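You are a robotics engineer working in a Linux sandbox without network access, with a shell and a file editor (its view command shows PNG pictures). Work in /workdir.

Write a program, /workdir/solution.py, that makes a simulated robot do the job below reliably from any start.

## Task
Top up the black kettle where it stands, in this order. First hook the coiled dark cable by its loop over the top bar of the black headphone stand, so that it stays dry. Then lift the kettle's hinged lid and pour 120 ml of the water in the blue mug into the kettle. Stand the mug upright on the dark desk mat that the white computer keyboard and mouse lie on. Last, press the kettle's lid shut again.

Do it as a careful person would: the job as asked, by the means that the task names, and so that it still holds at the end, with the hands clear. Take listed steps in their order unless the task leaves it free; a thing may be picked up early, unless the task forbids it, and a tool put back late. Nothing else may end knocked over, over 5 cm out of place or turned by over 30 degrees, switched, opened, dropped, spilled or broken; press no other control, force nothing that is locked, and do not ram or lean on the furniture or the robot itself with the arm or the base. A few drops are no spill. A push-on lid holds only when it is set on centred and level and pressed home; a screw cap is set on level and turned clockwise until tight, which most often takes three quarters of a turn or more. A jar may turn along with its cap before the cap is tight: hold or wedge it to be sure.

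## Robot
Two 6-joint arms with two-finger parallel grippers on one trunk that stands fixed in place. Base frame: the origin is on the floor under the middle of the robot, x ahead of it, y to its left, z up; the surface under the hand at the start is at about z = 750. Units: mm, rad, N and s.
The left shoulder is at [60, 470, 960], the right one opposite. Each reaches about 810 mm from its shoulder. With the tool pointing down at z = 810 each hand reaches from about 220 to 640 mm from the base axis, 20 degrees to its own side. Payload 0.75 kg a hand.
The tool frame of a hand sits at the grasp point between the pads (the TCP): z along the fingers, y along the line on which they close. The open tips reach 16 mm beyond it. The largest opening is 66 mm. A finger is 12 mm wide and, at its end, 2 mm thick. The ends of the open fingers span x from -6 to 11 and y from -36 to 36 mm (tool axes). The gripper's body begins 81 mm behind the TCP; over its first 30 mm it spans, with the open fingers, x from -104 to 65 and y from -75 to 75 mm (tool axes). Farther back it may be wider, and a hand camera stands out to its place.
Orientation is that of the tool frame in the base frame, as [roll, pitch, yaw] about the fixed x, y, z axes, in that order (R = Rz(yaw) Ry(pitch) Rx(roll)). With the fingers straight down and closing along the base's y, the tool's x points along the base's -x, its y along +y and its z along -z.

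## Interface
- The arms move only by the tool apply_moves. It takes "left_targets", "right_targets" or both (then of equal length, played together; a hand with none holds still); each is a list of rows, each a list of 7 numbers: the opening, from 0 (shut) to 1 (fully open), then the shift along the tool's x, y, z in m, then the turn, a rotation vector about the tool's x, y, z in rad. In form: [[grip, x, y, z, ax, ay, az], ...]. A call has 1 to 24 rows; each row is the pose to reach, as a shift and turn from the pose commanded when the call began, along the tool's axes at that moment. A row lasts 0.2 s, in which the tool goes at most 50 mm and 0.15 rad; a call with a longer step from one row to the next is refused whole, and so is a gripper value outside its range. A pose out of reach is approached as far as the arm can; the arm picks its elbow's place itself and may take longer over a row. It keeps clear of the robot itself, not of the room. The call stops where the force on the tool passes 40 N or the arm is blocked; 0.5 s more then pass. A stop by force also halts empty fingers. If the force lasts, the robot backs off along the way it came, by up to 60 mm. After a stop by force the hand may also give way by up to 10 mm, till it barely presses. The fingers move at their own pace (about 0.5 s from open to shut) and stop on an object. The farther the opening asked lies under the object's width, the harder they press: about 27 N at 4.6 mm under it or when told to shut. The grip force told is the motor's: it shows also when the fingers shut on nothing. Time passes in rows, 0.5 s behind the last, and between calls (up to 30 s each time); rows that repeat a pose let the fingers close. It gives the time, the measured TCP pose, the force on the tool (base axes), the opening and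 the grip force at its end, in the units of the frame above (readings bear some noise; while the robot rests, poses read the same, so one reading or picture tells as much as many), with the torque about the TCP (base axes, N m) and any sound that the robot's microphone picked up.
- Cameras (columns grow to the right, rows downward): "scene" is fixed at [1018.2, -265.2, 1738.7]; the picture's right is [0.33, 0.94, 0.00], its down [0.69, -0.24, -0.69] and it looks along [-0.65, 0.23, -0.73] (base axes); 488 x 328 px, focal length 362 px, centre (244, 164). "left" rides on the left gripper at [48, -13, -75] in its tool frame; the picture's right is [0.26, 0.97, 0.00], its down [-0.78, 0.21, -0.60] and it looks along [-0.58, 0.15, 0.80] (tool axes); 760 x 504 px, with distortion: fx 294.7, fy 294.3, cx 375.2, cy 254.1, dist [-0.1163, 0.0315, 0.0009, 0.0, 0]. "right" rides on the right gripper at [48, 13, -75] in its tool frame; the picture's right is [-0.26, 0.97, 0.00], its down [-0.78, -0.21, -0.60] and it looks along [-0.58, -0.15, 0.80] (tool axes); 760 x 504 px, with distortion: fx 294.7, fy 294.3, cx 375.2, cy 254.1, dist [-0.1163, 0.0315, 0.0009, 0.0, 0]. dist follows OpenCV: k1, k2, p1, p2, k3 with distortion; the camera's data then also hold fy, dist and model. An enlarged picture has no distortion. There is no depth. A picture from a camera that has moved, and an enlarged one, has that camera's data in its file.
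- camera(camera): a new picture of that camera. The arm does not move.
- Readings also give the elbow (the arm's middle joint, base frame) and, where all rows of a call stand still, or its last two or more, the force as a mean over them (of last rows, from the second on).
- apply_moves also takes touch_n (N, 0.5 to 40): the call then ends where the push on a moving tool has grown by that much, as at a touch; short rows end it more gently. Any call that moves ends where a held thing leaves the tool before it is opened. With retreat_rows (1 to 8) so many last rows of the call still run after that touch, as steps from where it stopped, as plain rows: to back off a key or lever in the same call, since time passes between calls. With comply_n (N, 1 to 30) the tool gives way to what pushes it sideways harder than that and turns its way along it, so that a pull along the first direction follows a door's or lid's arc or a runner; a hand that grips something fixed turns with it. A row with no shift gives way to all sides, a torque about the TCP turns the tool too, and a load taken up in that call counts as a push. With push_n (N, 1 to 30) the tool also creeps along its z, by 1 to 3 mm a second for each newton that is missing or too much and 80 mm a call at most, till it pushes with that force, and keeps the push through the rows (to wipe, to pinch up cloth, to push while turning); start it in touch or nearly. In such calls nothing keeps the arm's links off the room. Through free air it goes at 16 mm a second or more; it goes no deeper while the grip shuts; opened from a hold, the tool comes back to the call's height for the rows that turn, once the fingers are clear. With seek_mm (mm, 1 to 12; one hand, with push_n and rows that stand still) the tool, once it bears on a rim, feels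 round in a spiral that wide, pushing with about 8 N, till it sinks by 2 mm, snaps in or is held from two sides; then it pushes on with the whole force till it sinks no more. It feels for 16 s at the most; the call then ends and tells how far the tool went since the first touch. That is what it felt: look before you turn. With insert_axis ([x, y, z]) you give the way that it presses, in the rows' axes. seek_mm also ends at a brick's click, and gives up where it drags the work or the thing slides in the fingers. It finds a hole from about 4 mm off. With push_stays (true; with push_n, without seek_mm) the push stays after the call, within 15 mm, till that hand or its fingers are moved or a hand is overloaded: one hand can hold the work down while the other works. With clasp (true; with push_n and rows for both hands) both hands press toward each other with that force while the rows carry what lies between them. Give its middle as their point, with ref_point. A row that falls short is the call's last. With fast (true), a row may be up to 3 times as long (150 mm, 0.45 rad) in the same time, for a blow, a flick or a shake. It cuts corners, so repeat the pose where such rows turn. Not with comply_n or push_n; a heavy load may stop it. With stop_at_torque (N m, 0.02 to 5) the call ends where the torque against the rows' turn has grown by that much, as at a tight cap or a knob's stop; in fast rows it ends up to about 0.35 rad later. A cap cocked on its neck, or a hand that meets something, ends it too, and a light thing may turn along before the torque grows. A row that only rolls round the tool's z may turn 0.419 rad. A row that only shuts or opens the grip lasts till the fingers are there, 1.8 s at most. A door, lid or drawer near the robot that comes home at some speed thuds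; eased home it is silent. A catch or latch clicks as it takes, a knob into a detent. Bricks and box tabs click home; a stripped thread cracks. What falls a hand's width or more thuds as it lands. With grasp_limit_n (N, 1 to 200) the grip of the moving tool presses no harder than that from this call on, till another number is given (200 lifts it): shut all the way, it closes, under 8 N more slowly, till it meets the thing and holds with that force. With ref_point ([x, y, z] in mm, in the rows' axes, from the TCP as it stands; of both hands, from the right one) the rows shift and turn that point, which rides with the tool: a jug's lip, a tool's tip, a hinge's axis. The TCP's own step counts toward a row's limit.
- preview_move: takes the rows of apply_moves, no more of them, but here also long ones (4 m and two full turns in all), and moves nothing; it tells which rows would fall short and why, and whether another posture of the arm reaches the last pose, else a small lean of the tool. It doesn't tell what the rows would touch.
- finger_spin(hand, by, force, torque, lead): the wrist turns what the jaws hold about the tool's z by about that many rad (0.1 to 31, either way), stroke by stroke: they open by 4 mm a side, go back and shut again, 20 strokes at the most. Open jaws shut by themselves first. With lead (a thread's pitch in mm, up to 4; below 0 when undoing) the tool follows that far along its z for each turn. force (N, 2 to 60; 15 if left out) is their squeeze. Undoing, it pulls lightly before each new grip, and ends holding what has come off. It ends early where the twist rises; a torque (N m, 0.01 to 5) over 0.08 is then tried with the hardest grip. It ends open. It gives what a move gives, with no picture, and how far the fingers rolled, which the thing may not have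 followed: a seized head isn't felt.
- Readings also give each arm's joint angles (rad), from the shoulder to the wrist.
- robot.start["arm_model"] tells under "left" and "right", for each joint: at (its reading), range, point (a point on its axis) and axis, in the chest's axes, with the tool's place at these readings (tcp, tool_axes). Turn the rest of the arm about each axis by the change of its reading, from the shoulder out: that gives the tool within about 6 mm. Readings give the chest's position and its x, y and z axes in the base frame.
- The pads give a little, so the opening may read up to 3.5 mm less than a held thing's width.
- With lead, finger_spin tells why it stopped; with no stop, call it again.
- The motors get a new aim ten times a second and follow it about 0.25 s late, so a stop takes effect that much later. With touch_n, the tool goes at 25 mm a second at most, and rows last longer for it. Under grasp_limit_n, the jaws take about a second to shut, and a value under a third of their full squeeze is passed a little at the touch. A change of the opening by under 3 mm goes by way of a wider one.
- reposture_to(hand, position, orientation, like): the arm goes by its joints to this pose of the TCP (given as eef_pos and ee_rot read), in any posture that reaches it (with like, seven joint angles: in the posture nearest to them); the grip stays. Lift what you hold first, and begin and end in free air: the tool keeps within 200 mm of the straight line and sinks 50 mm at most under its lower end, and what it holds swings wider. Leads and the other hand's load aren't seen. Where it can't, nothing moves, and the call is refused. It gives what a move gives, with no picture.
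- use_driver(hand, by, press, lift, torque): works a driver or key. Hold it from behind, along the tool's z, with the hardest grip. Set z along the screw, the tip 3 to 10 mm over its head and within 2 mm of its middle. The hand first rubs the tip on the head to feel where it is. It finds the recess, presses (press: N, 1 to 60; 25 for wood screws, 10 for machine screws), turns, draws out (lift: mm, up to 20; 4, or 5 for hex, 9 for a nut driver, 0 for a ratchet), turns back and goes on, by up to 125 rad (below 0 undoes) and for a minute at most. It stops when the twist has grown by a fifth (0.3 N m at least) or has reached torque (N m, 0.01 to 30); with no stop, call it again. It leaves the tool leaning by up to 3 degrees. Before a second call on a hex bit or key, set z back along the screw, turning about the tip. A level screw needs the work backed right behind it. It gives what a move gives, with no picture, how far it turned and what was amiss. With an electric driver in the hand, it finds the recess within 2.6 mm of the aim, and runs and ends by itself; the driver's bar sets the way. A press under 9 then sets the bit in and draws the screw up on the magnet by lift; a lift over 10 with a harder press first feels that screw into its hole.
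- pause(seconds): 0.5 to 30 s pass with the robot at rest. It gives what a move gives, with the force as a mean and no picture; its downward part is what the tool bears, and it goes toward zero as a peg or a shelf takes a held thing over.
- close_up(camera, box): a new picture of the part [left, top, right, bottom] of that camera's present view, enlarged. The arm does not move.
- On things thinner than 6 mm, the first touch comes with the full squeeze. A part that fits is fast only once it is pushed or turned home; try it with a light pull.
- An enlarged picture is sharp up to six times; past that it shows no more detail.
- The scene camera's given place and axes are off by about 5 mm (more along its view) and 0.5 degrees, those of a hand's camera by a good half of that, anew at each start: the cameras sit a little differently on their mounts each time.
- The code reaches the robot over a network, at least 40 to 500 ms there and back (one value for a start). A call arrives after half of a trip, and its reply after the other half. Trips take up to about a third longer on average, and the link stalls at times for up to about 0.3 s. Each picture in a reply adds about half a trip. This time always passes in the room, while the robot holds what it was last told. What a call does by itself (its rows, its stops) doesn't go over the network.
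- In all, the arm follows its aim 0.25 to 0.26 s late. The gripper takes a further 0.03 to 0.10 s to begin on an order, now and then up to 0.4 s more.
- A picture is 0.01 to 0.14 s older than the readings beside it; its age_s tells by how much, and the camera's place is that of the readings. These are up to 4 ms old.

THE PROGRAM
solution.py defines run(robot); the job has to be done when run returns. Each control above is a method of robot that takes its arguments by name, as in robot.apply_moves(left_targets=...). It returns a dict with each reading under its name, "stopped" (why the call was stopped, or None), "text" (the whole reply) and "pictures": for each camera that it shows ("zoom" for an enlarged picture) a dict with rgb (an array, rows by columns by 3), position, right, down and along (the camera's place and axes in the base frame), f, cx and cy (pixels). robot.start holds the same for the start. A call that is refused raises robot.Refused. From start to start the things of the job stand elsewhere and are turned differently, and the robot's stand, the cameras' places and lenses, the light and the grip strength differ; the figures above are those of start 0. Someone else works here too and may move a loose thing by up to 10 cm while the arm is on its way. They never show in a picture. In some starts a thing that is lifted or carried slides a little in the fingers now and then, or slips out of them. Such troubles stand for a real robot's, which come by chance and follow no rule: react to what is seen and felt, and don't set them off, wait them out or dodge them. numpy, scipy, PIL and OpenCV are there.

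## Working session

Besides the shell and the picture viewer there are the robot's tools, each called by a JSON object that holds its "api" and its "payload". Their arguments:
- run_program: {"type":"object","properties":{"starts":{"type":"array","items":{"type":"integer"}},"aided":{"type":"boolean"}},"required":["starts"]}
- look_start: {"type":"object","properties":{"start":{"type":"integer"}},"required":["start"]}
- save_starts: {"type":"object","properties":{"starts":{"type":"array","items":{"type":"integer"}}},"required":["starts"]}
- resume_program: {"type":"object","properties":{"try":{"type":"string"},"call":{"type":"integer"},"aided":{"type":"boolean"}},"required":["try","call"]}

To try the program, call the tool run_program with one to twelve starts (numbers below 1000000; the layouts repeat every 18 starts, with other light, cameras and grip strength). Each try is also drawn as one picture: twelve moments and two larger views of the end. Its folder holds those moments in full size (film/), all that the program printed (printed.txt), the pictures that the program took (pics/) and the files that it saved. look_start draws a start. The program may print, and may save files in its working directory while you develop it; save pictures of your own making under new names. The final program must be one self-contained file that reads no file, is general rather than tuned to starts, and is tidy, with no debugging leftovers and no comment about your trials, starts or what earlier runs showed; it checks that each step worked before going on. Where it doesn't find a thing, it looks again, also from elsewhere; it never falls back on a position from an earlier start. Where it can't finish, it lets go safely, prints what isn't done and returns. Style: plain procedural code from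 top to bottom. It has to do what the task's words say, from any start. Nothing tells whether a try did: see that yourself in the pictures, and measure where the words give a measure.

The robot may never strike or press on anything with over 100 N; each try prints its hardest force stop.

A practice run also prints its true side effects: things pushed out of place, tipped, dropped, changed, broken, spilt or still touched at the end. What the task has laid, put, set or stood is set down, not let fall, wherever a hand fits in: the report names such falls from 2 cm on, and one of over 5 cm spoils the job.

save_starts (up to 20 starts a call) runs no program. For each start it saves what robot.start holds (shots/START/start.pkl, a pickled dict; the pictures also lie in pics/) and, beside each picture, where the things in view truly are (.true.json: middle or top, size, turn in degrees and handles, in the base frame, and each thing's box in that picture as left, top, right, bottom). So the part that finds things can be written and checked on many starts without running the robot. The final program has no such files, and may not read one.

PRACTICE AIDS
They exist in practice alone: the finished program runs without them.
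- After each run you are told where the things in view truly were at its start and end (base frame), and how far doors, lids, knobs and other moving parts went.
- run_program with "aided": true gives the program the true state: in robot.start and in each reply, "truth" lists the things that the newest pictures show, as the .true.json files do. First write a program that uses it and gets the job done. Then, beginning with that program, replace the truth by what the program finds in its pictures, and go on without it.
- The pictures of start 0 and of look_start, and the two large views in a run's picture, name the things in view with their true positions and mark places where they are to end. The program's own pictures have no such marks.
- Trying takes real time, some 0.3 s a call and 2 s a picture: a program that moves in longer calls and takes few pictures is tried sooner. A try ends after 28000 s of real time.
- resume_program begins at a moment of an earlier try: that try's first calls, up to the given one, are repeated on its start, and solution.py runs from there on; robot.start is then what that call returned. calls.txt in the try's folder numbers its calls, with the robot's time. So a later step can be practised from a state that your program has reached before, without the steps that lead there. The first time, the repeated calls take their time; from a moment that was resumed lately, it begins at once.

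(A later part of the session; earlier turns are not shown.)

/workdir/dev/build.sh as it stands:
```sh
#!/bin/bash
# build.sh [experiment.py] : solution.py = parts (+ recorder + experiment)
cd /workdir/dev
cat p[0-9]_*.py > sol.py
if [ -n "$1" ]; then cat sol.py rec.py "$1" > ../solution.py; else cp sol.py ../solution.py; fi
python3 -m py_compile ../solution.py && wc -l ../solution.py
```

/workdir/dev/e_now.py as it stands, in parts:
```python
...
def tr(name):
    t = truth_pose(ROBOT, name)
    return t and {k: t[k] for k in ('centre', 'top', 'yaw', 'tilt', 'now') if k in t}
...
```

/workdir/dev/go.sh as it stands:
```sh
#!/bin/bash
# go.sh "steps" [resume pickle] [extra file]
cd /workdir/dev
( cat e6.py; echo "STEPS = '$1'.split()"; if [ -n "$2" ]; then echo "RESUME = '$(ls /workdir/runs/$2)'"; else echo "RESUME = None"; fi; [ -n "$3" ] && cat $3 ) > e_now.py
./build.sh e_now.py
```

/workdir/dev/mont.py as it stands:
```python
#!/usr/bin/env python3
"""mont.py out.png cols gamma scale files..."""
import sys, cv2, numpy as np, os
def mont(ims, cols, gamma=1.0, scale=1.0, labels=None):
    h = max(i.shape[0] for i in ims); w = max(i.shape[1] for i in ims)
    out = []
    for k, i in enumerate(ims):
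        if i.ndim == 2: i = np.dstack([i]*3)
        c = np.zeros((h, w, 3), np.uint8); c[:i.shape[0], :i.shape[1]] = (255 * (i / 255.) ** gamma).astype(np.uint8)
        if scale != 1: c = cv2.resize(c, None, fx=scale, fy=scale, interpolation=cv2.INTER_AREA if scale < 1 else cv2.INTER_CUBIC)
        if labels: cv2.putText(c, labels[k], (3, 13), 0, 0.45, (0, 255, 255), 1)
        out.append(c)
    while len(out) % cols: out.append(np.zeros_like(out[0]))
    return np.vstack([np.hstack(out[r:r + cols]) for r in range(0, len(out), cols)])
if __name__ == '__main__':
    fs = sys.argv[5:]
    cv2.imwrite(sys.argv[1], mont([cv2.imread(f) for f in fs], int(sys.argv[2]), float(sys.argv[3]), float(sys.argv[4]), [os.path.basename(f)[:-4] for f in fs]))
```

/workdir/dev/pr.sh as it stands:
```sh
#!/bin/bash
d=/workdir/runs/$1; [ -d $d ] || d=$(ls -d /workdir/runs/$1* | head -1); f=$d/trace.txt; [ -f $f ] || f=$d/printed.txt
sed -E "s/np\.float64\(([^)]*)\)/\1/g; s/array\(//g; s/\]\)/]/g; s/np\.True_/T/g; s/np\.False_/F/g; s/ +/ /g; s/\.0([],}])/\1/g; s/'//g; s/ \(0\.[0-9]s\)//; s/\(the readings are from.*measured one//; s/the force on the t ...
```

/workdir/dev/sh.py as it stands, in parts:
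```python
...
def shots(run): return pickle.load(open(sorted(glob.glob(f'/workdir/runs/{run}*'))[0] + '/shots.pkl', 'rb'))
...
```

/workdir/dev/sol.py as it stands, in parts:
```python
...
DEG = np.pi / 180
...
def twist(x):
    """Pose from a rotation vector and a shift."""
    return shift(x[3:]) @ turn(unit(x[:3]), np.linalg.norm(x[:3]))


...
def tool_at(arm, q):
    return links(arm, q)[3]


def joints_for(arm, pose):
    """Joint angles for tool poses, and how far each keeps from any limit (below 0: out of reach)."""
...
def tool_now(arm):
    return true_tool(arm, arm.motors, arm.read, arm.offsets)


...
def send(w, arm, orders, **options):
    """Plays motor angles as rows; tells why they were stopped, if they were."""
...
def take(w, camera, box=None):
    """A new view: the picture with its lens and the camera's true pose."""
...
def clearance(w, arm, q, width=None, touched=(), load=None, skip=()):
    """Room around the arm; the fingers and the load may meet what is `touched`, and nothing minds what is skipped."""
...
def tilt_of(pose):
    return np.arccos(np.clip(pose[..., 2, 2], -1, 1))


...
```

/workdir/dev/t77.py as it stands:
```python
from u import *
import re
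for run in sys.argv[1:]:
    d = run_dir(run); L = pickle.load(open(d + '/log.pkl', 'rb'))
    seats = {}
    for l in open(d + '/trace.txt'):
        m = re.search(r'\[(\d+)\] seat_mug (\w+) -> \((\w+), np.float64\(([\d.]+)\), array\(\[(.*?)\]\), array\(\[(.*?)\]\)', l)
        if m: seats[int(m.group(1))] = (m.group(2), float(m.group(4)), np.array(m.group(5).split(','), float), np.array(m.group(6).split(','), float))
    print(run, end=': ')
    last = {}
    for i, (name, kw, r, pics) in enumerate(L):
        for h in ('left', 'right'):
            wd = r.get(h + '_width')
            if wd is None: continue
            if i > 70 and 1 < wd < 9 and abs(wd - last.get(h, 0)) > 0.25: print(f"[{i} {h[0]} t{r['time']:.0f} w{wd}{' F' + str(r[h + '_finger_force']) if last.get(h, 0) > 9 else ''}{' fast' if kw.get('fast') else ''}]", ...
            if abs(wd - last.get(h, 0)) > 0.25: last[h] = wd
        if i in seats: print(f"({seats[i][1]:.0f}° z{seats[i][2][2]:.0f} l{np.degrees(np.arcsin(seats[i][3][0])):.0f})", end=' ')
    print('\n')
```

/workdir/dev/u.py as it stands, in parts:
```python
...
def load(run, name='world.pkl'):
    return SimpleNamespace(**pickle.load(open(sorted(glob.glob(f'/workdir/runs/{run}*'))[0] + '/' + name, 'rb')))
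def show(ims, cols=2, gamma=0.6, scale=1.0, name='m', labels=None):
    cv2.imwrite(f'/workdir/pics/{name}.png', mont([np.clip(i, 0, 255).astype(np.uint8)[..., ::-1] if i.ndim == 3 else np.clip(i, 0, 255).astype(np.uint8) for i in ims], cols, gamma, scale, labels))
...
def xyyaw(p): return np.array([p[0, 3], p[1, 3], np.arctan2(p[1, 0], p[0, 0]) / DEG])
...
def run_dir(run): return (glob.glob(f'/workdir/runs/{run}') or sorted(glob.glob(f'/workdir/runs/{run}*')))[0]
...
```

```bash
cd /workdir/dev; python3 t78.py 026_start18 026_start53 026_start16 | cut -c1-120; cat > t80.py <<'E'
from u import *
w = load('026_start18', 'take_mug.pkl'); L = pickle.load(open(run_dir('026_start18') + '/log.pkl', 'rb'))
arm = w.arms['right']; rows = np.array(L[125][1]['right_targets'])
p0 = tool_at(arm, arm.order)
for row in rows:
    T = p0 @ twist(np.r_[row[4:], 1000 * row[1:4]]); q = joints_for(arm, T)[0]; m = T @ arm.load.pose
    print(xyyaw(m).round(), m[2, 3].round(), (tilt_of(m) / DEG).round(), (q / DEG).round(), clearance(w, arm, q[None] + arm.offsets)[0].round())
print(L[125][2]['text']); print(L[125][2].keys()); print(w.truth['mug'])
E
python3 t80.py
```

```text
026_start18
      seat tilt 4 top [  6. -35. -11.] lean 25
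   97 rows 8 dt 2.9 swivel    8   15 tilt 6 acc 104 w 6.1 -> 6.1  
      seat tilt 0 top [  6. -35. -11.] lean 25
   100 rows 17 dt 4.8 swivel    9   16 tilt 5 acc 205 w 6.1 -> 6.1  
      seat tilt 0 top [  6. -35. -11.] lean 25
   103 rows 10 dt 3.3 swivel   12   13 tilt 0 acc 107 w 6.1 -> 6.1  
      seat tilt 0 top [  6. -35. -11.] lean 25
   106 rows 14 dt 4.2 swivel   15   16 tilt 4 acc 14 w 6.1 -> 6.1  
   107 rows 3 dt 2.2 swivel   16   16 tilt 4 acc 0 w 6.1 -> 44.3  
      seat tilt 3 top [  7. -33.  -9.] lean 24
   122 rows 9 dt 3.0 swivel    8   19 tilt 0 acc 182 w 5.7 -> 5.7  
      seat tilt 1 top [  7. -33.  -9.] lean 24
   125 rows 19 dt 6.6 swivel   17   27 tilt 5 acc 428 w 5.7 -> 0.2  <<<
      seat tilt 1 top [  7. -33.  -9.] lean 24
026_start53
      seat tilt 1 top [  6.  35. -11.] lean 27
   96 rows 8 dt 3.8 swivel   25   25 tilt 0 acc 100 w 7.2 -> 7.2  
      seat tilt 0 top [  6.  35. -11.] lean 27
   99 rows 11 dt 4.5 swivel   25   27 tilt 0 acc 146 w 7.2 -> 7.1  
   100 rows 11 dt 3.0 swivel   24   25 tilt 0 acc 118 w 7.1 -> 6.2  <<<
      seat tilt 7 top [ 5. 36. -8.] lean 20
   103 rows 10 dt 4.1 swivel   -9   15 tilt 6 acc 64 w 6.2 -> 6.1  
      seat tilt 0 top [ 6. 36. -8.] lean 20
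   106 rows 16 dt 5.3 swivel   11   12 tilt 2 acc 51 w 6.1 -> 6.0  
   107 rows 3 dt 1.6 swivel    8    8 tilt 1 acc 0 w 6.0 -> 44.4  
      seat tilt 2 top [  5. -34. -14.] lean 25
   123 rows 8 dt 3.7 swivel   29   34 tilt 5 acc 194 w 7.0 -> 6.4  <<<
      seat tilt 5 top [  3. -35. -12.] lean 22
   126 rows 21 dt 13.1 swivel   17   27 tilt 10 acc 308 w 6.4 -> 6.3  
   127 rows 21 dt 5.0 swivel  -10   18 tilt 20 acc 977 w 6.3 -> 6.3  
   128 rows 21 dt 5.0 swivel  -42  -16 tilt 27 acc 550 w 6.3 -> 6.3  
      seat tilt 27 top [  3. -36. -11.] lean 22
   132 rows 17 dt 6.7 swivel  -39  -34 tilt 40 acc 46 w 6.3 -> 5.9  <<<
      seat tilt 41 top [  4. -35. -14.] lean 21
   136 rows 3 dt 3.4 swivel  -33  -27 tilt 40 acc 249 w 5.9 -> 5.9  
   138 rows 11 dt 2.9 swivel  -54  -32 tilt 61 acc 670 w 5.8 -> 5.6  
   139 rows 3 dt 2.0 swivel  -29  -28 tilt 41 acc 90 w 5.6 -> 5.6  
      seat tilt 40 top [  7. -31. -19.] lean 19
   143 rows 12 dt 4.9 swivel  -31  -13 tilt 40 acc 92 w 5.6 -> 5.5  
   145 rows 15 dt 3.8 swivel  -41  -17 tilt 74 acc 516 w 5.5 -> 5.2  
   146 rows 12 dt 3.3 swivel  -16    2 tilt 41 acc 357 w 5.2 -> 5.1  
   147 rows 12 dt 3.2 swivel   -1   19 tilt 22 acc 110 w 5.1 -> 5.1  
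      seat tilt 2 top [  6. -34. -13.] lean 19
   150 rows 8 dt 3.4 swivel   12   14 tilt 0 acc 107 w 5.1 -> 4.6  <<<
      seat tilt 0 top [  6. -35. -13.] lean 19
   153 rows 15 dt 5.0 swivel   12   13 tilt 0 acc 24 w 4.6 -> 4.6  
   154 rows 3 dt 1.6 swivel   11   11 tilt 0 acc 0 w 4.6 -> 43.8  
   168 rows 8 dt 2.4 swivel  -19  -13 tilt 11 acc 254 w 6.7 -> 6.8  
      seat tilt 2 top [  5. -35. -11.] lean 26
   171 rows 8 dt 3.7 swivel   23   26 tilt 0 acc 180 w 6.8 -> 6.1  <<<
      seat tilt 2 top [  4. -35. -10.] lean 25
   174 rows 14 dt 6.0 swivel   -9   24 tilt 23 acc 207 w 6.1 -> 6.0  
      seat tilt 26 top [  4. -35. -10.] lean 25
   178 rows 19 dt 7.4 swivel  -34  -13 tilt 39 acc 40 w 6.0 -> 5.9  
      seat tilt 41 top [  5. -34. -11.] lean 24
   182 rows 5 dt 3.7 swivel  -37  -26 tilt 40 acc 118 w 5.9 -> 5.5  <<<
   184 rows 13 dt 3.4 swivel  -63  -31 tilt 74 acc 515 w 5.5 -> 5.6  
   185 rows 12 dt 3.4 swivel  -30   -4 tilt 40 acc 353 w 5.6 -> 5.6  
   186 rows 12 dt 3.2 swivel   -8   21 tilt 21 acc 104 w 5.6 -> 5.5  
      seat tilt 4 top [  7. -34. -12.] lean 23
   189 rows 10 dt 4.1 swivel   10   15 tilt 6 acc 103 w 5.5 -> 5.5  
      seat tilt 0 top [  7. -34. -12.] lean 23
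   192 rows 14 dt 5.0 swivel   14   14 tilt 3 acc 17 w 5.5 -> 5.5  
   193 rows 3 dt 1.6 swivel   13   13 tilt 3 acc 0 w 5.5 -> 44.0  
   207 rows 8 dt 2.4 swivel   -8   -1 tilt 9 acc 251 w 7.2 -> 6.4  <<<
      seat tilt 2 top [  5. -35. -11.] lean 26
   210 rows 8 dt 3.7 swivel   22   25 tilt 0 acc 185 w 6.4 -> 6.0  <<<
      seat tilt 2 top [  4. -35.  -9.] lean 25
   213 rows 15 dt 6.3 swivel  -10   24 tilt 24 acc 161 w 6.0 -> 6.1  
      seat tilt 26 top [  4. -35. -10.] lean 25
   217 rows 17 dt 6.7 swivel  -31  -11 tilt 39 acc 44 w 6.1 -> 4.7  <<<
      seat tilt 41 top [  7. -33. -13.] lean 20
   221 rows 6 dt 4.7 swivel  -50  -30 tilt 39 acc 252 w 4.7 -> 4.7  
      seat tilt 40 top [  7. -34. -11.] lean 21
   225 rows 4 dt 3.6 swivel  -37  -36 tilt 40 acc 87 w 4.7 -> 4.7  
   227 rows 12 dt 3.1 swivel  -64  -38 tilt 76 acc 514 w 4.7 -> 4.7  
   228 rows 12 dt 3.4 swivel  -36  -14 tilt 40 acc 350 w 4.7 -> 4.7  
   229 rows 12 dt 3.1 swivel  -17    8 tilt 21 acc 106 w 4.7 -> 4.7  
      seat tilt 1 top [  7. -34. -11.] lean 21
   232 rows 10 dt 4.1 swivel    9   10 tilt 4 acc 90 w 4.7 -> 4.7  
      seat tilt 0 top [  6. -34. -10.] lean 21
   235 rows 15 dt 5.2 swivel   11   12 tilt 4 acc 30 w 4.7 -> 4.7  
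   236 rows 3 dt 1.5 swivel   11   11 tilt 4 acc 0 w 4.7 -> 43.8  
026_start16
      seat tilt 13 top [ 7. 36. -8.] lean 15
   93 rows 12 dt 3.9 swivel  -41   -0 tilt 11 acc 124 w 5.8 -> 5.8  
      seat tilt 1 top [ 7. 38. -7.] lean 16
   96 rows 19 dt 7.5 swivel   -4    2 tilt 28 acc 145 w 5.8 -> 5.0  <<<
      seat tilt 26 top [ 7. 38. -6.] lean 13
   100 rows 13 dt 5.5 swivel  -14  -12 tilt 33 acc 164 w 5.0 -> 5.0  
   101 rows 13 dt 3.5 swivel   -9   -7 tilt 42 acc 83 w 5.0 -> 5.0  
      seat tilt 41 top [ 7. 38. -6.] lean 13
   105 rows 3 dt 2.5 swivel   -7   -6 tilt 42 acc 69 w 5.0 -> 5.0  
   107 rows 11 dt 2.8 swivel   -6   -5 tilt 64 acc 505 w 5.0 -> 4.9  
   108 rows 3 dt 1.8 swivel   -6   -5 tilt 42 acc 73 w 4.9 -> 4.9  
      seat tilt 38 top [ 9. 37. -8.] lean 13
   112 rows 8 dt 4.2 swivel  -12   -3 tilt 42 acc 121 w 4.9 -> 4.9  
      seat tilt 42 top [ 9. 37. -8.] lean 13
   116 rows 3 dt 2.5 swivel   -4   -4 tilt 42 acc 25 w 4.9 -> 4.9  
   118 rows 15 dt 3.6 swivel   -4    4 tilt 76 acc 506 w 4.9 -> 5.0  
   119 rows 15 dt 4.0 swivel   -5   -3 tilt 43 acc 265 w 5.0 -> 4.9  
   120 rows 15 dt 3.6 swivel   -8   -6 tilt 31 acc 165 w 4.9 -> 4.9  
   121 rows 15 dt 3.6 swivel  -11   -8 tilt 17 acc 192 w 4.9 -> 4.9  
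      seat tilt 6 top [ 6. 38. -5.] lean 9
   124 rows 9 dt 3.2 swivel  -17   -4 tilt 5 acc 105 w 4.9 -> 4.9  
      seat tilt 0 top [ 6. 38. -4.] lean 9
   127 rows 12 dt 3.8 swivel   -4   -3 tilt 0 acc 71 w 4.9 -> 4.9  
   128 rows 12 dt 3.0 swivel   -8   -4 tilt 0 acc 347 w 4.9 -> 4.9  
   129 rows 3 dt 1.4 swivel   -6   -6 tilt 0 acc 0 w 4.9 -> 43.4  
   144 rows 8 dt 2.3 swivel  -83  -74 tilt 22 acc 283 w 7.2 -> 6.9  
      seat tilt 2 top [ 6. 37. -7.] lean 26
   147 rows 8 dt 3.0 swivel    7   13 tilt 0 acc 122 w 6.9 -> 6.9  
      seat tilt 0 top [ 6. 37. -7.] lean 26
   150 rows 16 dt 5.9 swivel   13   18 tilt 14 acc 104 w 6.9 -> 6.9  
   151 rows 16 dt 3.8 swivel   18   20 tilt 27 acc 128 w 6.9 -> 6.8  
      seat tilt 26 top [ 7. 37. -7.] lean 25
   155 rows 16 dt 5.8 swivel   17   19 tilt 33 acc 138 w 6.8 -> 5.4  <<<
   156 rows 16 dt 3.9 swivel   21   23 tilt 43 acc 75 w 5.4 -> 5.4  
      seat tilt 41 top [ 7. 38. -4.] lean 16
   160 rows 8 dt 4.2 swivel  -11   24 tilt 41 acc 63 w 5.4 -> 5.4  
      seat tilt 41 top [ 8. 38. -5.] lean 16
   164 rows 3 dt 2.6 swivel   19   21 tilt 42 acc 13 w 5.4 -> 5.4  
   166 rows 12 dt 3.0 swivel   20   38 tilt 78 acc 669 w 5.4 -> 5.4  
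   167 rows 16 dt 4.5 swivel   15   21 tilt 43 acc 194 w 5.4 -> 5.5  
   168 rows 16 dt 3.9 swivel    3   14 tilt 33 acc 535 w 5.5 -> 5.5  
   169 rows 16 dt 3.8 swivel   -8    5 tilt 19 acc 175 w 5.5 -> 5.5  
      seat tilt 2 top [ 7. 38. -4.] lean 15
   172 rows 9 dt 3.3 swivel   -9   -3 tilt 0 acc 67 w 5.5 -> 5.5  
      seat tilt 0 top [ 7. 38. -4.] lean 15
   175 rows 16 dt 4.5 swivel   -5   -4 tilt 0 acc 31 w 5.5 -> 5.5  
   176 rows 3 dt 1.5 swivel   -5   -5 tilt 0 acc 0 w 5.5 -> 44.5  
   196 rows 6 dt 2.1 swivel  -42  -37 tilt 9 acc 257 w 0.2 -> 0.2  
   198 rows 3 dt 1.5 swivel  -42  -41 tilt 9 acc 119 w 0.2 -> 0.2  
   199 rows 8 dt 2.2 swivel  -43  -42 tilt 9 acc 41 w 0.2 -> 0.2  
   200 rows 9 dt 2.5 swivel  -54  -45 tilt 12 acc 422 w 0.2 -> 0.2  
   201 rows 5 dt 1.6 swivel  -71  -43 tilt 26 acc 488 w 0.2 -> 0.2  
   203 rows 18 dt 4.8 swivel  -74  -11 tilt 26 acc 119 w 0.2 -> 0.2  
   204 rows 18 dt 4.2 swivel  -11   46 tilt 14 acc 128 w 0.2 -> 0.2  
[ 298.   80. -128.] 821.0 1.0 [  67.   35.   71.  -11.   52. -159.] 28.0
[ 294.   76. -128.] 822.0 1.0 [  67.   35.   71.  -11.   52. -159.] 28.0
[ 290.   73. -128.] 827.0 1.0 [  67.   34.   72.  -11.   53. -159.] 29.0
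[ 285.   70. -128.] 835.0 1.0 [  67.   32.   73.  -11.   53. -159.] 29.0
[ 281.   64. -127.] 844.0 1.0 [  68.   30.   75.  -11.   54. -159.] 30.0
[ 276.   57. -127.] 854.0 2.0 [  68.   28.   76.  -11.   54. -159.] 34.0
[ 270.   49. -127.] 865.0 2.0 [  68.   26.   78.  -11.   55. -160.] 40.0
[ 264.   40. -126.] 877.0 2.0 [  68.   23.   80.  -10.   56. -160.] 49.0
[ 257.   29. -126.] 889.0 2.0 [  69.   20.   82.  -10.   57. -160.] 50.0
[ 250.   19. -126.] 900.0 2.0 [  69.   18.   84.  -10.   58. -160.] 50.0
[ 243.    7. -125.] 911.0 2.0 [  69.   15.   85.  -10.   59. -161.] 50.0
[ 236.   -4. -125.] 920.0 2.0 [  70.   12.   87.  -10.   60. -161.] 50.0
[ 243.   -3. -127.] 939.0 1.0 [  69.   11.   86.  -10.   61. -159.] 50.0
[ 248.   -4. -129.] 952.0 1.0 [  68.   10.   84.  -10.   63. -158.] 50.0
[ 252.   -4. -131.] 963.0 1.0 [  68.   10.   83.  -10.   64. -157.] 50.0
[ 254.   -5. -132.] 972.0 2.0 [  68.   10.   82.  -10.   65. -157.] 50.0
[ 257.   -6. -133.] 979.0 2.0 [  67.    9.   81.  -10.   66. -156.] 50.0
[ 258.   -6. -133.] 983.0 2.0 [  67.    9.   81.  -10.   67. -156.] 50.0
[ 258.   -6. -134.] 984.0 2.0 [  67.    9.   81.  -10.   67. -156.] 50.0
time: 330.4
left_eef_pos: [168.9, 306.6, 1165.6]
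left_ee_rot: [-3.117, 0.017, 2.16]
left_force: [1.9, -0.1, 2.0]
left_wrist_torque: [0.21, 0.21, -0.02]
left_width: 44.3
left_finger_force: 0.0
left_joint angles: [0.958, -0.48, 0.0, 1.67, 0.026, 1.936, -0.014]
left_elbow: [8.7, 543.1, 1256.1]
right_eef_pos: [277.5, 2.2, 958.9]
right_ee_rot: [3.082, -0.363, 0.934]
right_force: [-7.5, -16.6, -2.9]
right_wrist_torque: [-0.35, 0.07, -0.01]
right_width: 0.2
right_finger_force: 22.7
right_joint angles: [1.196, 0.365, 0.0, 1.454, -0.18, 0.991, -2.796]
right_elbow: [119.2, -318.3, 1218.3]
right joints allow a turn about the tool's z of: [5.76, -0.175]
chest position: [-0.1, 0.1, 960.0]
chest axes: [[1.0, 0.0, 0.0], [0.0, 1.0, 0.0], [0.0, 0.0, 1.0]]
stopped in row 12 (right hand): the held thing left the tool; the commanded pose is now the measured one
dict_keys(['stopped', 'text', 'time', 'left_eef_pos', 'left_ee_rot', 'left_force', 'left_wrist_torque', 'left_width', 'left_finger_force', 'left_joint angles', 'left_elbow', 'right_eef_pos', 'right_ee_rot', 'right_force', 'right_wrist_torque', 'right_width', 'right_finger_force', 'right_joint angles', 'right_elbow', "right joints allow a turn about the tool's z of", 'chest position', 'chest axes', 'stopped in row 12 (right hand)', 'truth'])
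{'name': 'mug', 'centre': [273.0, 71.0, 832.0], 'size': [116.0, 78.0, 95.0], 'yaw': -130.0, 'tilt': 1, 'foot_top_z': [784.0, 881.0], 'handles': [[239.0, 29.0, 841.0]]}
```

```bash
cd /workdir/runs; grep -l "left the tool" */calls.txt */trace.txt */printed.txt 2>/dev/null; grep -h "left the tool" */trace.txt */printed.txt | cut -c1-110; ls | wc -l; ls -d 02[3-6]*; head -3 026_start18/calls.txt; cd ../dev; python3 t77.py $(cd ../runs; ls -d 02[45]*) | cut -c1-700
```

```text
023_start11/trace.txt
025_start25/trace.txt
025_start35/trace.txt
026_start18/trace.txt
026_start23/trace.txt
  STOP call 47 stopped in row 10 (right hand): the held thing left the tool; the commanded pose is now the mea
     [48] glide 12 right -> ('stopped in row 10 (right hand): the held thing left the tool; the commanded pose
  STOP call 318 stopped in row 13 (left hand): the held thing left the tool; the commanded pose is now the mea
  STOP call 133 stopped in row 6 (left hand): the held thing left the tool; the commanded pose is now the meas
  STOP call 125 stopped in row 12 (right hand): the held thing left the tool; the commanded pose is now the me
  STOP call 50 stopped in row 10 (right hand): the held thing left the tool; the commanded pose is now the mea
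     [51] glide 12 right -> ('stopped in row 10 (right hand): the held thing left the tool; the commanded pose
55
023_start0
023_start1
023_start11
023_start17
023_start3
023_start5
024_start0
024_start10
024_start12
024_start13
024_start14
024_start6
024_start8
024_start9
025_start19
025_start20
025_start21
025_start22
025_start25
025_start33
025_start34
025_start35
026_start16
026_start18
026_start23
026_start28
026_start29
026_start37
026_start43
026_start53
1 0.8 s reposture_to
2 3.8 s apply_moves
3 4.6 s reposture_to
024_start0: [93 l t253 w7.8 F26.7] (2° z-11 l26) (0° z-10 l26) (1° z-11 l26) (3° z-10 l25) [119 r t302 w7.9 F26.7] [120 r t304 w7.5] (3° z-11 l25) (1° z-11 l25) [130 r t331 w5.3] (22° z-8 l7) (38° z-9 l7) (41° z-9 l7) [146 r t357 w5.0] (41° z-9 l7) (1° z-8 l7) (0° z-8 l7) [178 r t437 w7.8 F26.6] (2° z-10 l27) (1° z-10 l27) (3° z-10 l25) (0° z-10 l26) [204 l t484 w7.5 F27.0] (2° z-12 l27) (1° z-12 l27) (1° z-12 l27) (0° z-12 l27) 

024_start10: [93 l t240 w7.2 F27.1] (2° z-10 l27) (0° z-9 l27) (26° z-9 l26) (42° z-10 l25) [115 l t280 w6.9] (40° z-10 l25) (1° z-9 l25) (1° z-9 l25) 

024_start12: [92 l t262 w7.2 F27.0] (2° z-9 l27) (0° z-9 l27) (27° z-9 l27) [106 l t299 w6.9] (42° z-9 l27) (42° z-9 l27) (41° z-9 l26) [125 l t335 w6.6] (2° z-9 l25) (0° z-9 l25) 

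024_start13: [89 l t245 w7.6 F30.0] [90 l t247 w5.4] (10° z-8 l19) (0° z-8 l19) (25° z-8 l19) [103 l t274 w5.1] [104 l t278 w4.5] (34° z-12 l19) (40° z-12 l19) (40° z-12 l19) (0° z-11 l18) (0° z-11 l18) 

024_start14: [93 l t244 w7.1 F32.8] (1° z-11 l27) (0° z-11 l27) (27° z-11 l27) (41° z-11 l27) [113 l t280 w5.9] (55° z-24 l24) (32° z-11 l23) (41° z-9 l22) (43° z-8 l20) (40° z-8 l20) [141 l t334 w4.6] (5° z-5 l15) (0° z-5 l15) 

024_start6: [92 l t241 w6.9 F19.4] [93 l t243 w5.9] (6° z-6 l23) (0° z-6 l23) (26° z-7 l23) [107 l t269 w5.6] [108 l t273 w5.2] (33° z-5 l22) [115 l t285 w4.8] (42° z-7 l19) (39° z-6 l17) [133 l t319 w4.3] (42° z-2 l17) (9° z-5 l13) (0° z-5 l13) 

024_start8: [94 l t235 w7.0 F32.9] [95 l t238 w5.5] (5° z-10 l24) [98 l t240 w4.9] (4° z-9 l20) (26° z-10 l20) (41° z-10 l19) (42° z-10 l19) [118 l t269 w4.2] (44° z-9 l15) (1° z-8 l14) (0° z-8 l14) 

024_start9: [112 l t266 w7.5 F29.9] [113 l t268 w6.7] (3° z-11 l25) (0° z-11 l25) (25° z-10 l26) (42° z-11 l25) [135 l t316 w5.9] (43° z-9 l21) (42° z-9 l21) [149 l t346 w5.1] (43° z-8 l18) (1° z-7 l17) (0° z-6 l17) 

025_start19: [99 l t267 w7.4 F30.4] [100 l t269 w6.7] (2° z-12 l26) (0° z-11 l25) [108 l t289 w6.4] [109 l t294 w5.8] [110 l t299 w5.0] (39° z-4 l10) (41° z-5 l10) [121 l t325 w4.7] [124 l t336 w4.0] [125 l t340 w3.5] (40° z5 l11) (1° z10 l11) (0° z9 l11) [142 l t383 w3.9] 

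025_start20: [91 l t242 w7.1 F28.8] (3° z-12 l27) (1° z-12 l27) (26° z-11 l27) [103 l t261 w6.1] (42° z-8 l26) (41° z-9 l26) [120 l t297 w5.8 fast] [121 l t301 w5.2] [122 l t305 w4.5] [123 l t309 w3.8] (9° z-3 l17) (0° z-2 l17) [143 l t354 w6.6 F28.2] (2° z-10 l27) (0° z-9 l27) [151 l t368 w5.5] (27° z-7 l25) (41° z-7 l25) (2° z-6 l24) (1° z-6 l23) 

025_start21: [90 l t242 w6.7 F27.0] [91 l t244 w5.8] (4° z-10 l25) (1° z-10 l25) (26° z-10 l25) [103 l t264 w5.5] (40° z-10 l25) (40° z-11 l24) (2° z-10 l24) (0° z-10 l24) 

025_start22: [94 l t273 w7.3 F33.0] (2° z-9 l26) (0° z-10 l26) [105 l t307 w5.8] (30° z-8 l21) (40° z-8 l21) [115 l t325 w5.4 fast] [116 l t329 w4.6] [117 l t333 w3.7] (40° z-1 l20) (1° z-0 l19) (1° z-0 l19) 

025_start25: [97 l t270 w6.8 F33.0] [98 l t272 w6.5] (1° z-12 l27) (0° z-12 l27) (25° z-12 l27) [120 l t340 w6.1] [124 l t360 w5.1] (47° z-9 l17) (43° z-9 l17) [145 l t393 w4.6 fast] [148 l t402 w4.2] [149 l t406 w3.8] [151 l t415 w4.1] [152 l t420 w3.8] (11° z-4 l6) (1° z-4 l6) [176 l t490 w7.0 F32.9] [177 l t492 w5.9] (4° z-8 l23) (0° z-8 l23) (26° z-10 l24) [203 l t589 w5.3] (42° z-10 l22) [219 l t634 w5.0] [221 l t644 w4.6] (6° z-10 l17) (0° z-9 l16) [243 l t699 w7.2 F32.7] (3° z-16 l26) (1° z-15 l26) [251 l t713 w6.9] (26° z-10 l27) [255 l t720 w6.3] [258 l t735 w5.8] [266 l t775 w5.1] [267 l t780 w4.7] (41° z-10 l20) (41° z-10 l19) [291 l t841 w4.4] (5° z-7 l14) (0° z-7 l14) [311 l t88

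025_start33: [120 l t350 w6.9 F31.1] [121 l t352 w6.4] (4° z-9 l25) (1° z-9 l25) [128 l t369 w5.4] [129 l t374 w5.1] (30° z-7 l20) [136 l t394 w4.8] (41° z-7 l19) [142 l t406 w4.4 fast] (39° z-9 l19) [152 l t437 w3.9] (3° z-5 l16) (0° z-4 l16) 

025_start34: [142 l t323 w7.8 F21.9] (2° z-9 l27) (0° z-9 l27) [149 l t334 w5.4] (22° z-8 l14) (40° z-8 l14) (42° z-7 l14) (38° z-12 l14) [171 l t366 w4.9] (8° z-2 l7) (1° z-1 l7) [198 l t434 w7.0 F22.2] [199 l t436 w6.2] (7° z-6 l22) [202 l t439 w5.8] (2° z-6 l21) [207 l t455 w5.3] (23° z-6 l20) [212 l t465 w4.9] (36° z-6 l19) (40° z-7 l19) [223 l t480 w4.4] [225 l t488 w3.7] (11° z-4 l9) (1° z-4 l9) 

025_start35: [103 l t277 w6.9 F32.5] (2° z-9 l27) (0° z-9 l27) (2° z-10 l25) (0° z-10 l25) 
```

```bash
cd /workdir/dev; ./pr.sh 025_start35 | sed -n '/\[11[5-9]\]/,/\[140\]/p' | grep -v -E "fit_mug|refit|watch|settings" | head -30; echo; ./pr.sh 025_start25 | sed -n '/\[31[0-9]\]/,$p' | grep -v -E "fit_mug|refit|watch|settings" | head -20; echo;  ./pr.sh 026_start23 | sed -n '/== hang/,/\[6[0-9]\]/p' | grep -v -E "refit|watch" | head -30;  ./pr.sh 023_start11 | sed -n '/== hang/,/\[5[0-9]\]/p' | grep -v -E "refit|watch" | head -30; python3 t77.py 026_start{16,18,23,28,29,37,43,53}
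```

```text
 [115] glide 8 left -> ([-1.71 -2.33 -0.46] F [-0.2 -0.2 1] w 6.9)
 [116] seat_mug left -> (True 0.2 [5. -36. -10.] [0.43 -0.02 -0.9 ] w 6.9 bend 79 F 1 {[604 547 812] -81 t2})
 [117] glide 2.5 left -> ([2.05 -1.76 9.57] F [-10.6 -1.3 9.3] w 6.9)
 [118] grip 44.0 left -> 44.1
 [119] glide 8 left -> ([3.07 -1.02 3.4 ] F [0.7 1.3 -9.8] w 44.1)
CHECKPOINT set_mug call 119
 [120] travel 45 left -> True
 [121] confirm mug -> (True 0.53 [608.2 563.2 -79.2 ] 757.2 {[608 549 800] -79 t0})
 [122] water_level -> [56.9 0.46]
 [122] gauge left -> 188.2
 [122] pourings 150 left -> (-2.4 [120.  -92.2 105. ]) (2.4s)
 [122] pourings 150 right -> (-0.31 [168.  123.7 55. ]) (4.6s)
 [123] travel right -> True
 [125] travel 45 left -> True
 [126] fit_kettle -> (True 0.62 [350.0 -57.6 101.8] -2.6 {[339 -3 1006] now: 81.9})
 SOUND call 128 heard: click
 [128] travel left -> True
 [129] confirm mug -> (True 0.38 [608.9 563.0 -81.4] 756.4 {[608 549 800] -79 t0})
 [130] glide 10 left -> ([-1.59 6.33 24.9] F [-10.2 3.7 31.7] w 51.1)
 SOUND call 131 heard: click
 [131] glide 12 left -> ([4.11 6.2  -6.68] F [-9.2 -0.1 -3] w 48.8)
 [132] search mug -> (False 0 {[608 549 800] -79 t0})
 STOP call 133 stopped in row 6 (left hand): the held thing left the tool; the commanded pose is now the measured one
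 SOUND call 133 heard: click click
 [134] travel 45 left -> False
 [135] travel 45 left -> True
 [136] search mug -> ([626.2 638.3 138.6] 0.19 {[611 656 809] 1 t89})
 [137] travel 45 left -> True
 [138] search mug -> ([612.1 661.8 -94.8] 0.32 {[611 656 809] 1 t89})
 [139] travel 45 left -> True

 [310] glide 10 left -> ([0.07 0.13 -0.66] F [-0.7 -0.2 4.1] w 44.2)
 [311] grip 0 left -> 7.2
 [312] glide 4 left -> ([-1.97 -1.14 -11.9 ] F [0 -0.9 -14] w 6.5)
 [314] seat_mug left -> (True 5.7 [8. 35. -13.] [0.55 -0.01 -0.84] w 6.5 bend 59 F 14 {[615 453 804] -132 t3})
 [315] glide 8 left -> ([-0.51 -0.25 -4.08] F [5.5 -0.2 -12.9] w 6.5)
 [317] seat_mug left -> (True 6.2 [7. 32. -18.] [0.45 0.01 -0.89] w 6.5 bend 59 F 14 {[618 457 839] -131 t7})
CHECKPOINT take_mug call 317
 [317] pourings 400 left -> (-0.5 [208.  92.6 80. ])
 STOP call 318 stopped in row 13 (left hand): the held thing left the tool; the commanded pose is now the measured one
 [321] seat_mug left -> (False 6.2 [7. 32. -18.] [0.45 0.01 -0.89] w 0.3 bend 60 F 5 {[598 437 800] -141 t0})
Traceback (most recent call last):
 File "solution.py" line 1991 in run
 print(== step); globals()[step](w)
 ~~~~~~~~~~~~~~~^^^
 File "solution.py" line 1843 in top_up
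 pour(w arm tilts water full - TOP_UP)
 ~~~~^^^^^^^^^^^^^^^^^^^^^^^^^^^^^^^^^^^^^
 File "solution.py" line 1971 in g
 r = f(w *a); checkpoint(w name); return r
 File "solution.py" line 1795 in pour

== hang_cable
 [42] plan_cable right -> [0.65 -0.17 -0.74] (9.3s)
 [44] travel right -> True
 [45] confirm cable -> (True 0.66 [283.9 -209.4  -74.0] 750.3 {[287 -229 757] -72 t0})
 [46] glide 10 right -> ([-0.74 -0.38 1.56] F [-6.1 -9.2 5.6] w 38.1)
 [47] confirm cable -> (True 0.61 [284.0 -208.5 -74.7] 749.1 {[287 -229 757] -72 t0})
 [48] glide 10 right -> ([0.14 0.48 1.11] F [-8.5 -13.6 6.2] w 38.0)
 [49] grip 0 right -> 11.9
 STOP call 50 stopped in row 10 (right hand): the held thing left the tool; the commanded pose is now the measured one
 [51] glide 12 right -> (stopped in row 10 (right hand): the held thing left the tool; the commanded pose is now the measured one off [-0.74 -1.  -7.41] F [3.3 6.8 -1.1] w 0.1)
 [53] search cable -> ([285.3 -206.2 -79.4 ] 0.61 {[285 -225 757] -79 t0})
 [53] plan_cable right -> [0.67 0. -0.74] (8.2s)
 [54] travel right -> True
 [55] confirm cable -> (True 0.65 [284.4 -204.6 -80.7] 750.3 {[285 -225 757] -79 t0})
 [56] glide 10 right -> ([0.55 1.17 2.02] F [-4 -10 4.9] w 37.8)
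 [57] confirm cable -> (True 0.59 [284.3 -204.2 -81.2] 749.1 {[285 -225 757] -79 t0})
 [58] glide 10 right -> ([-1.17 -0.02 0.92] F [-6.9 -12.1 7.6] w 38.1)
 [59] grip 0 right -> 11.7
 [60] glide 12 right -> ([-2.49 -2.71 -4.38] F [0 -1.3 -9.7] w 11.7)
== hang_cable
 [40] plan_cable right -> [0.58 0.33 -0.74] (4.7s)
 [41] travel right -> True
 [42] confirm cable -> (T 0.64 [243.8 -421.7 78.5] 750 {[248 -399 757] 78 t0})
 [43] glide 10 right -> ([1.95 1.37 0.12] F [-9 0.8 7.1] w 38.3)
 [44] confirm cable -> (T 0.59 [242.0 -420.8  78.4] 749.4 {[248 -399 757] 78 t0})
 [45] glide 10 right -> ([1.48 0.06 2.2 ] F [-3.5 -0.1 14.6] w 38.2)
 [46] grip 0 right -> 12.6
 STOP call 47 stopped in row 10 (right hand): the held thing left the tool; the commanded pose is now the measured one
 [48] glide 12 right -> (stopped in row 10 (right hand): the held thing left the tool; the commanded pose is now the measured one off [-0.61 0.2  -8.52] F [0.8 -1.6 -4.5] w 0.0)
 [49] search cable -> ([243.7 -418.5 79.5] 0.67 {[249 -401 757] 82 t0})
 [49] plan_cable right -> [0.58 0.33 -0.74] (5.1s)
 [50] travel right -> True
026_start16: [89 l t237 w7.6 F27.3] [90 l t240 w5.8] (13° z-8 l15) (1° z-7 l16) [96 l t251 w5.0] (26° z-6 l13) (41° z-6 l13) (38° z-8 l13) (42° z-8 l13) (6° z-5 l9) (0° z-4 l9) [143 l t342 w7.2 F27.1] [144 l t345 w6.9] (2° z-7 l26) (0° z-7 l26) (26° z-7 l25) [155 l t363 w5.4] (41° z-4 l16) (41° z-5 l16) (2° z-4 l15) (0° z-4 l15) 

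026_start18: [93 l t271 w6.7 F33.0] [94 l t273 w6.1] (4° z-11 l25) (0° z-11 l25) (0° z-11 l25) (0° z-11 l25) [118 r t319 w6.9 F33.2] [119 r t321 w5.7] (3° z-9 l24) (1° z-9 l24) (1° z-9 l24) 

026_start23: [104 l t281 w7.5 F26.5] [105 l t283 w7.2] (1° z-9 l27) (0° z-10 l27) (28° z-10 l27) (42° z-10 l28) (41° z-10 l27) [129 l t318 w6.8] [130 l t324 w6.0] (6° z-7 l22) (0° z-7 l22) 

026_start28: [94 l t280 w7.9 F33.4] (2° z-13 l27) (0° z-13 l27) (27° z-12 l25) (42° z-13 l25) [113 l t322 w7.4] (43° z-13 l25) (1° z-12 l25) (0° z-12 l24) 

026_start29: [96 l t295 w7.5 F25.8] [97 l t297 w7.1] (1° z-10 l27) (1° z-10 l27) (27° z-10 l27) (42° z-10 l27) (42° z-11 l27) (0° z-10 l26) (1° z-10 l26) 

026_start37: [90 l t245 w7.1 F22.2] (0° z-9 l28) (0° z-9 l28) [101 l t276 w6.8] (26° z-9 l29) (42° z-9 l28) (42° z-9 l28) [127 l t342 w6.5] (2° z-9 l27) [130 l t346 w7.1] (0° z-8 l27) 

026_start43: [103 l t278 w6.3 F27.0] (3° z-9 l31) (4° z-10 l27) (26° z-10 l27) (41° z-10 l27) (40° z-11 l27) [128 l t319 w5.6] (2° z-11 l25) (0° z-11 l25) 

026_start53: [92 l t277 w7.1 F33.2] (1° z-11 l27) (0° z-11 l27) [100 l t291 w6.2] (7° z-8 l20) (0° z-8 l20) [119 r t333 w7.2 F32.7] (2° z-14 l25) [123 r t339 w6.4] (5° z-12 l22) (27° z-11 l22) [132 r t369 w5.9] (41° z-14 l21) [138 r t378 w5.6] (40° z-19 l19) [145 r t391 w5.2] (2° z-13 l19) [150 r t401 w4.6] (0° z-13 l19) [167 r t448 w6.7 F32.7] (2° z-11 l26) [171 r t454 w6.1] (2° z-10 l25) (26° z-10 l25) (41° z-11 l24) [182 r t472 w5.5] (4° z-12 l23) (0° z-12 l23) [206 r t538 w7.2 F32.9] [207 r t541 w6.4] (2° z-11 l26) [210 r t544 w6.0] (2° z-9 l25) (26° z-10 l25) [217 r t557 w4.7] (41° z-13 l20) (40° z-11 l21) (1° z-11 l21) (0° z-10 l21) 
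```

```bash
cd /workdir/dev; cat > x1.py <<'E'
def probe(w):
    L = pickle.load(open('/workdir/runs/026_start18/log.pkl', 'rb'))
    arm = w.arms['right']; rows = np.array(L[125][1]['right_targets']); p0 = tool_at(arm, arm.order)
    qs = [joints_for(arm, p0 @ twist(np.r_[row[4:], 1000 * row[1:4]]))[0] for row in rows]
    for k in range(0, len(qs), 2):
        stopped = send(w, arm, qs[k:k + 2])
        take(w, 'right'); t = tr('mug')
        print(k, stopped, 't', ROBOT.last['time'], 'w', arm.width, ROBOT.last['right_finger_force'], 'tcp', tool_now(arm)[:3, 3], t and np.array(t['centre']) - tool_now(arm)[:3, 3], t)
        if arm.width < 2: break
E
./go.sh probe "026_start18/take_mug.pkl" x1.py
```

```text
2071 ../solution.py
```

{"api": "resume_program", "payload": {"try": "026_start18", "call": 124, "aided": true}}

```text
start 18: the program ran to its end; ended at 327 s after 6 calls; force stops 0; side effects: mug blue tipped; spilled 135 ml or g; something was spilt; picture: runs/027_start18/film.png
truly, at the start (base frame, mm): coiled cable middle [379.0, -242.0, 757.0], turned -179.0 degrees; headphone stand top [398.0, -406.0, 1020.0], turned -55.0 degrees; kettle lid middle [433.0, -68.0, 949.0], turned to -0.0 degrees (shut 0.0, open 82.0); mug middle [370.0, 230.0, 797.0], turned -116.0 degrees; kettle middle [426.0, -41.0, 848.0], turned 104.0 degrees; desk mat middle [716.0, 305.0, 751.0], turned -91.0 degrees; headphone stand middle [405.0, -401.0, 890.0], turned -55.0 degrees
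truly, at the end (base frame, mm): coiled cable middle [386.0, -410.0, 977.0], turned 110.0 degrees; headphone stand top [398.0, -406.0, 1020.0], turned -55.0 degrees; kettle lid middle [421.0, -20.0, 1006.0], turned to 81.9 degrees (shut 0.0, open 82.0); mug middle [315.0, -13.0, 786.0], turned -125.0 degrees; kettle middle [427.0, -41.0, 848.0], turned 104.0 degrees; desk mat middle [716.0, 305.0, 751.0], turned -91.0 degrees; kettle switch middle [514.0, 6.0, 772.0], turned to 0.0 degrees (shut 0.0, open 14.0)
truly, parts that move: kettle lid turns from 0 (shut) to 82 (open) degrees: -0 at the start, -0 to 81.9 on the way, 81.9 at the end; kettle switch turns from 0 (shut) to 14 (open) degrees: -0 at the start, -0 to -0 on the way, 0 at the end; number pad comma key slides from 0 (shut) to 2 (open) mm: -0 at the start, -0 to -0 on the way, -0 at the end; number pad point key slides from 0 (shut) to 2 (open) mm: -0 at the start, -0 to -0 on the way, -0 at the end; mouse button slides from 0 (shut) to 1 (open) mm: -0 at the start, -0 to -0 on the way, -0 at the end; arrow left key slides from 0 (shut) to 2 (open) mm: -0 at the start, -0 to -0 on the way, -0 at the end; arrow down key slides from 0 (shut) to 2 (open) mm: -0 at the start, -0 to -0 on the way, -0 at the end; right ctrl key slides from 0 (shut) to 2 (open) mm: -0 at the start, -0 to -0 on the way, -0 at the end
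```

```bash
cd /workdir/dev; ./pr.sh 027_start18; python3 - <<'E'
import pickle
L = pickle.load(open('/workdir/runs/027_start18/log.pkl', 'rb'))
for i, e in enumerate(L): print(i, e[0], e[2].get('time'), e[2].get('right_eef_pos'), e[2].get('right_width'), e[2].get('right_force'), e[2].get('stopped'))
E
```

```text
== probe
0 None t 324.4 w 6.0 33.1 tcp [311.7 59.4 873.2] [-38.7 7.58 -37.2] {[273 67 836] -129 t2}
2 None t 325.5 w 6.0 32.9 tcp [304.9 54.4 887.3] [-39.9 7.58 -37.3] {[265 62 850] -129 t2}
4 None t 326.7 w 0.0 24.2 tcp [295.2 45.1 920.3] [21.7 -55.1 -132.3] {[317 -10 788] -126 t80}
CHECKPOINT probe call 6
0 start 323.3 [316.9, 50.8, 863.8] 6.0 [-1.0, -2.3, -14.9] None
1 apply_moves 324.4 [315.7, 48.2, 867.1] 6.0 [11.2, 24.3, -9.5] None
2 camera None None None None None
3 apply_moves 325.5 [308.9, 43.4, 881.3] 6.0 [10.5, 24.9, -8.7] None
4 camera None None None None None
5 apply_moves 326.7 [299.1, 34.5, 914.2] 0.0 [9.9, 20.1, -2.0] None
6 camera None None None None None
```

```bash
cd /workdir/dev; cat t69.py; cat > t81.py <<'E'
from u import *
ims = []
for run, calls in (('026_start29', (100, 113, 120, 134)), ('026_start16', (101, 108)),):
    S = pickle.load(open(run_dir(run) + '/shots.pkl', 'rb'))
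    print([(v.call, v.camera) for v in S if v.call > 95])
    for c in calls:
        v = min((v for v in S if v.camera != 'scene'), key=lambda v: abs(v.call - c)); ims.append(v.rgb)
show(ims, 3, 0.7, 0.7)
E
python3 t81.py
```

```text
from u import *
ims = []; lab = []
for a in sys.argv[1:]:
    run, c = a.split(':')
    v = next(v for v in pickle.load(open(run_dir(run) + '/shots.pkl', 'rb')) if v.call == int(c))
    ims.append(cv2.resize(v.rgb, (488, 328), interpolation=cv2.INTER_AREA)); lab.append(a); print(a, v.pose[:3, 3].round())
show(ims, 3, 0.7, labels=lab)
[(98, 'left'), (99, 'scene'), (101, 'left'), (102, 'scene'), (109, 'left'), (110, 'scene'), (111, 'scene'), (114, 'left'), (115, 'scene'), (116, 'scene'), (121, 'left'), (122, 'scene'), (123, 'scene'), (135, 'left'), (136, 'scene'), (138, 'left'), (139, 'scene'), (144, 'left'), (145, 'left'), (149, 'right'), (151, 'right'), (162, 'right'), (164, 'right'), (169, 'right')]
[(97, 'left'), (98, 'scene'), (99, 'scene'), (102, 'left'), (103, 'scene'), (104, 'scene'), (109, 'left'), (110, 'scene'), (111, 'scene'), (113, 'left'), (114, 'scene'), (115, 'scene'), (122, 'left'), (123, 'scene'), (125, 'left'), (126, 'scene'), (132, 'left'), (133, 'left'), (136, 'left'), (138, 'left'), (141, 'left'), (145, 'left'), (146, 'scene'), (148, 'left'), (149, 'scene'), (152, 'left'), (153, 'scene'), (154, 'scene'), (157, 'left'), (158, 'scene'), (159, 'scene'), (161, 'left'), (162, 'scene'), (163, 'scene'), (170, 'left'), (171, 'scene'), (173, 'left'), (174, 'scene'), (179, 'left'), (180, 'left'), (185, 'left'), (187, 'left'), (195, 'left'), (197, 'left'), (202, 'left')]
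```

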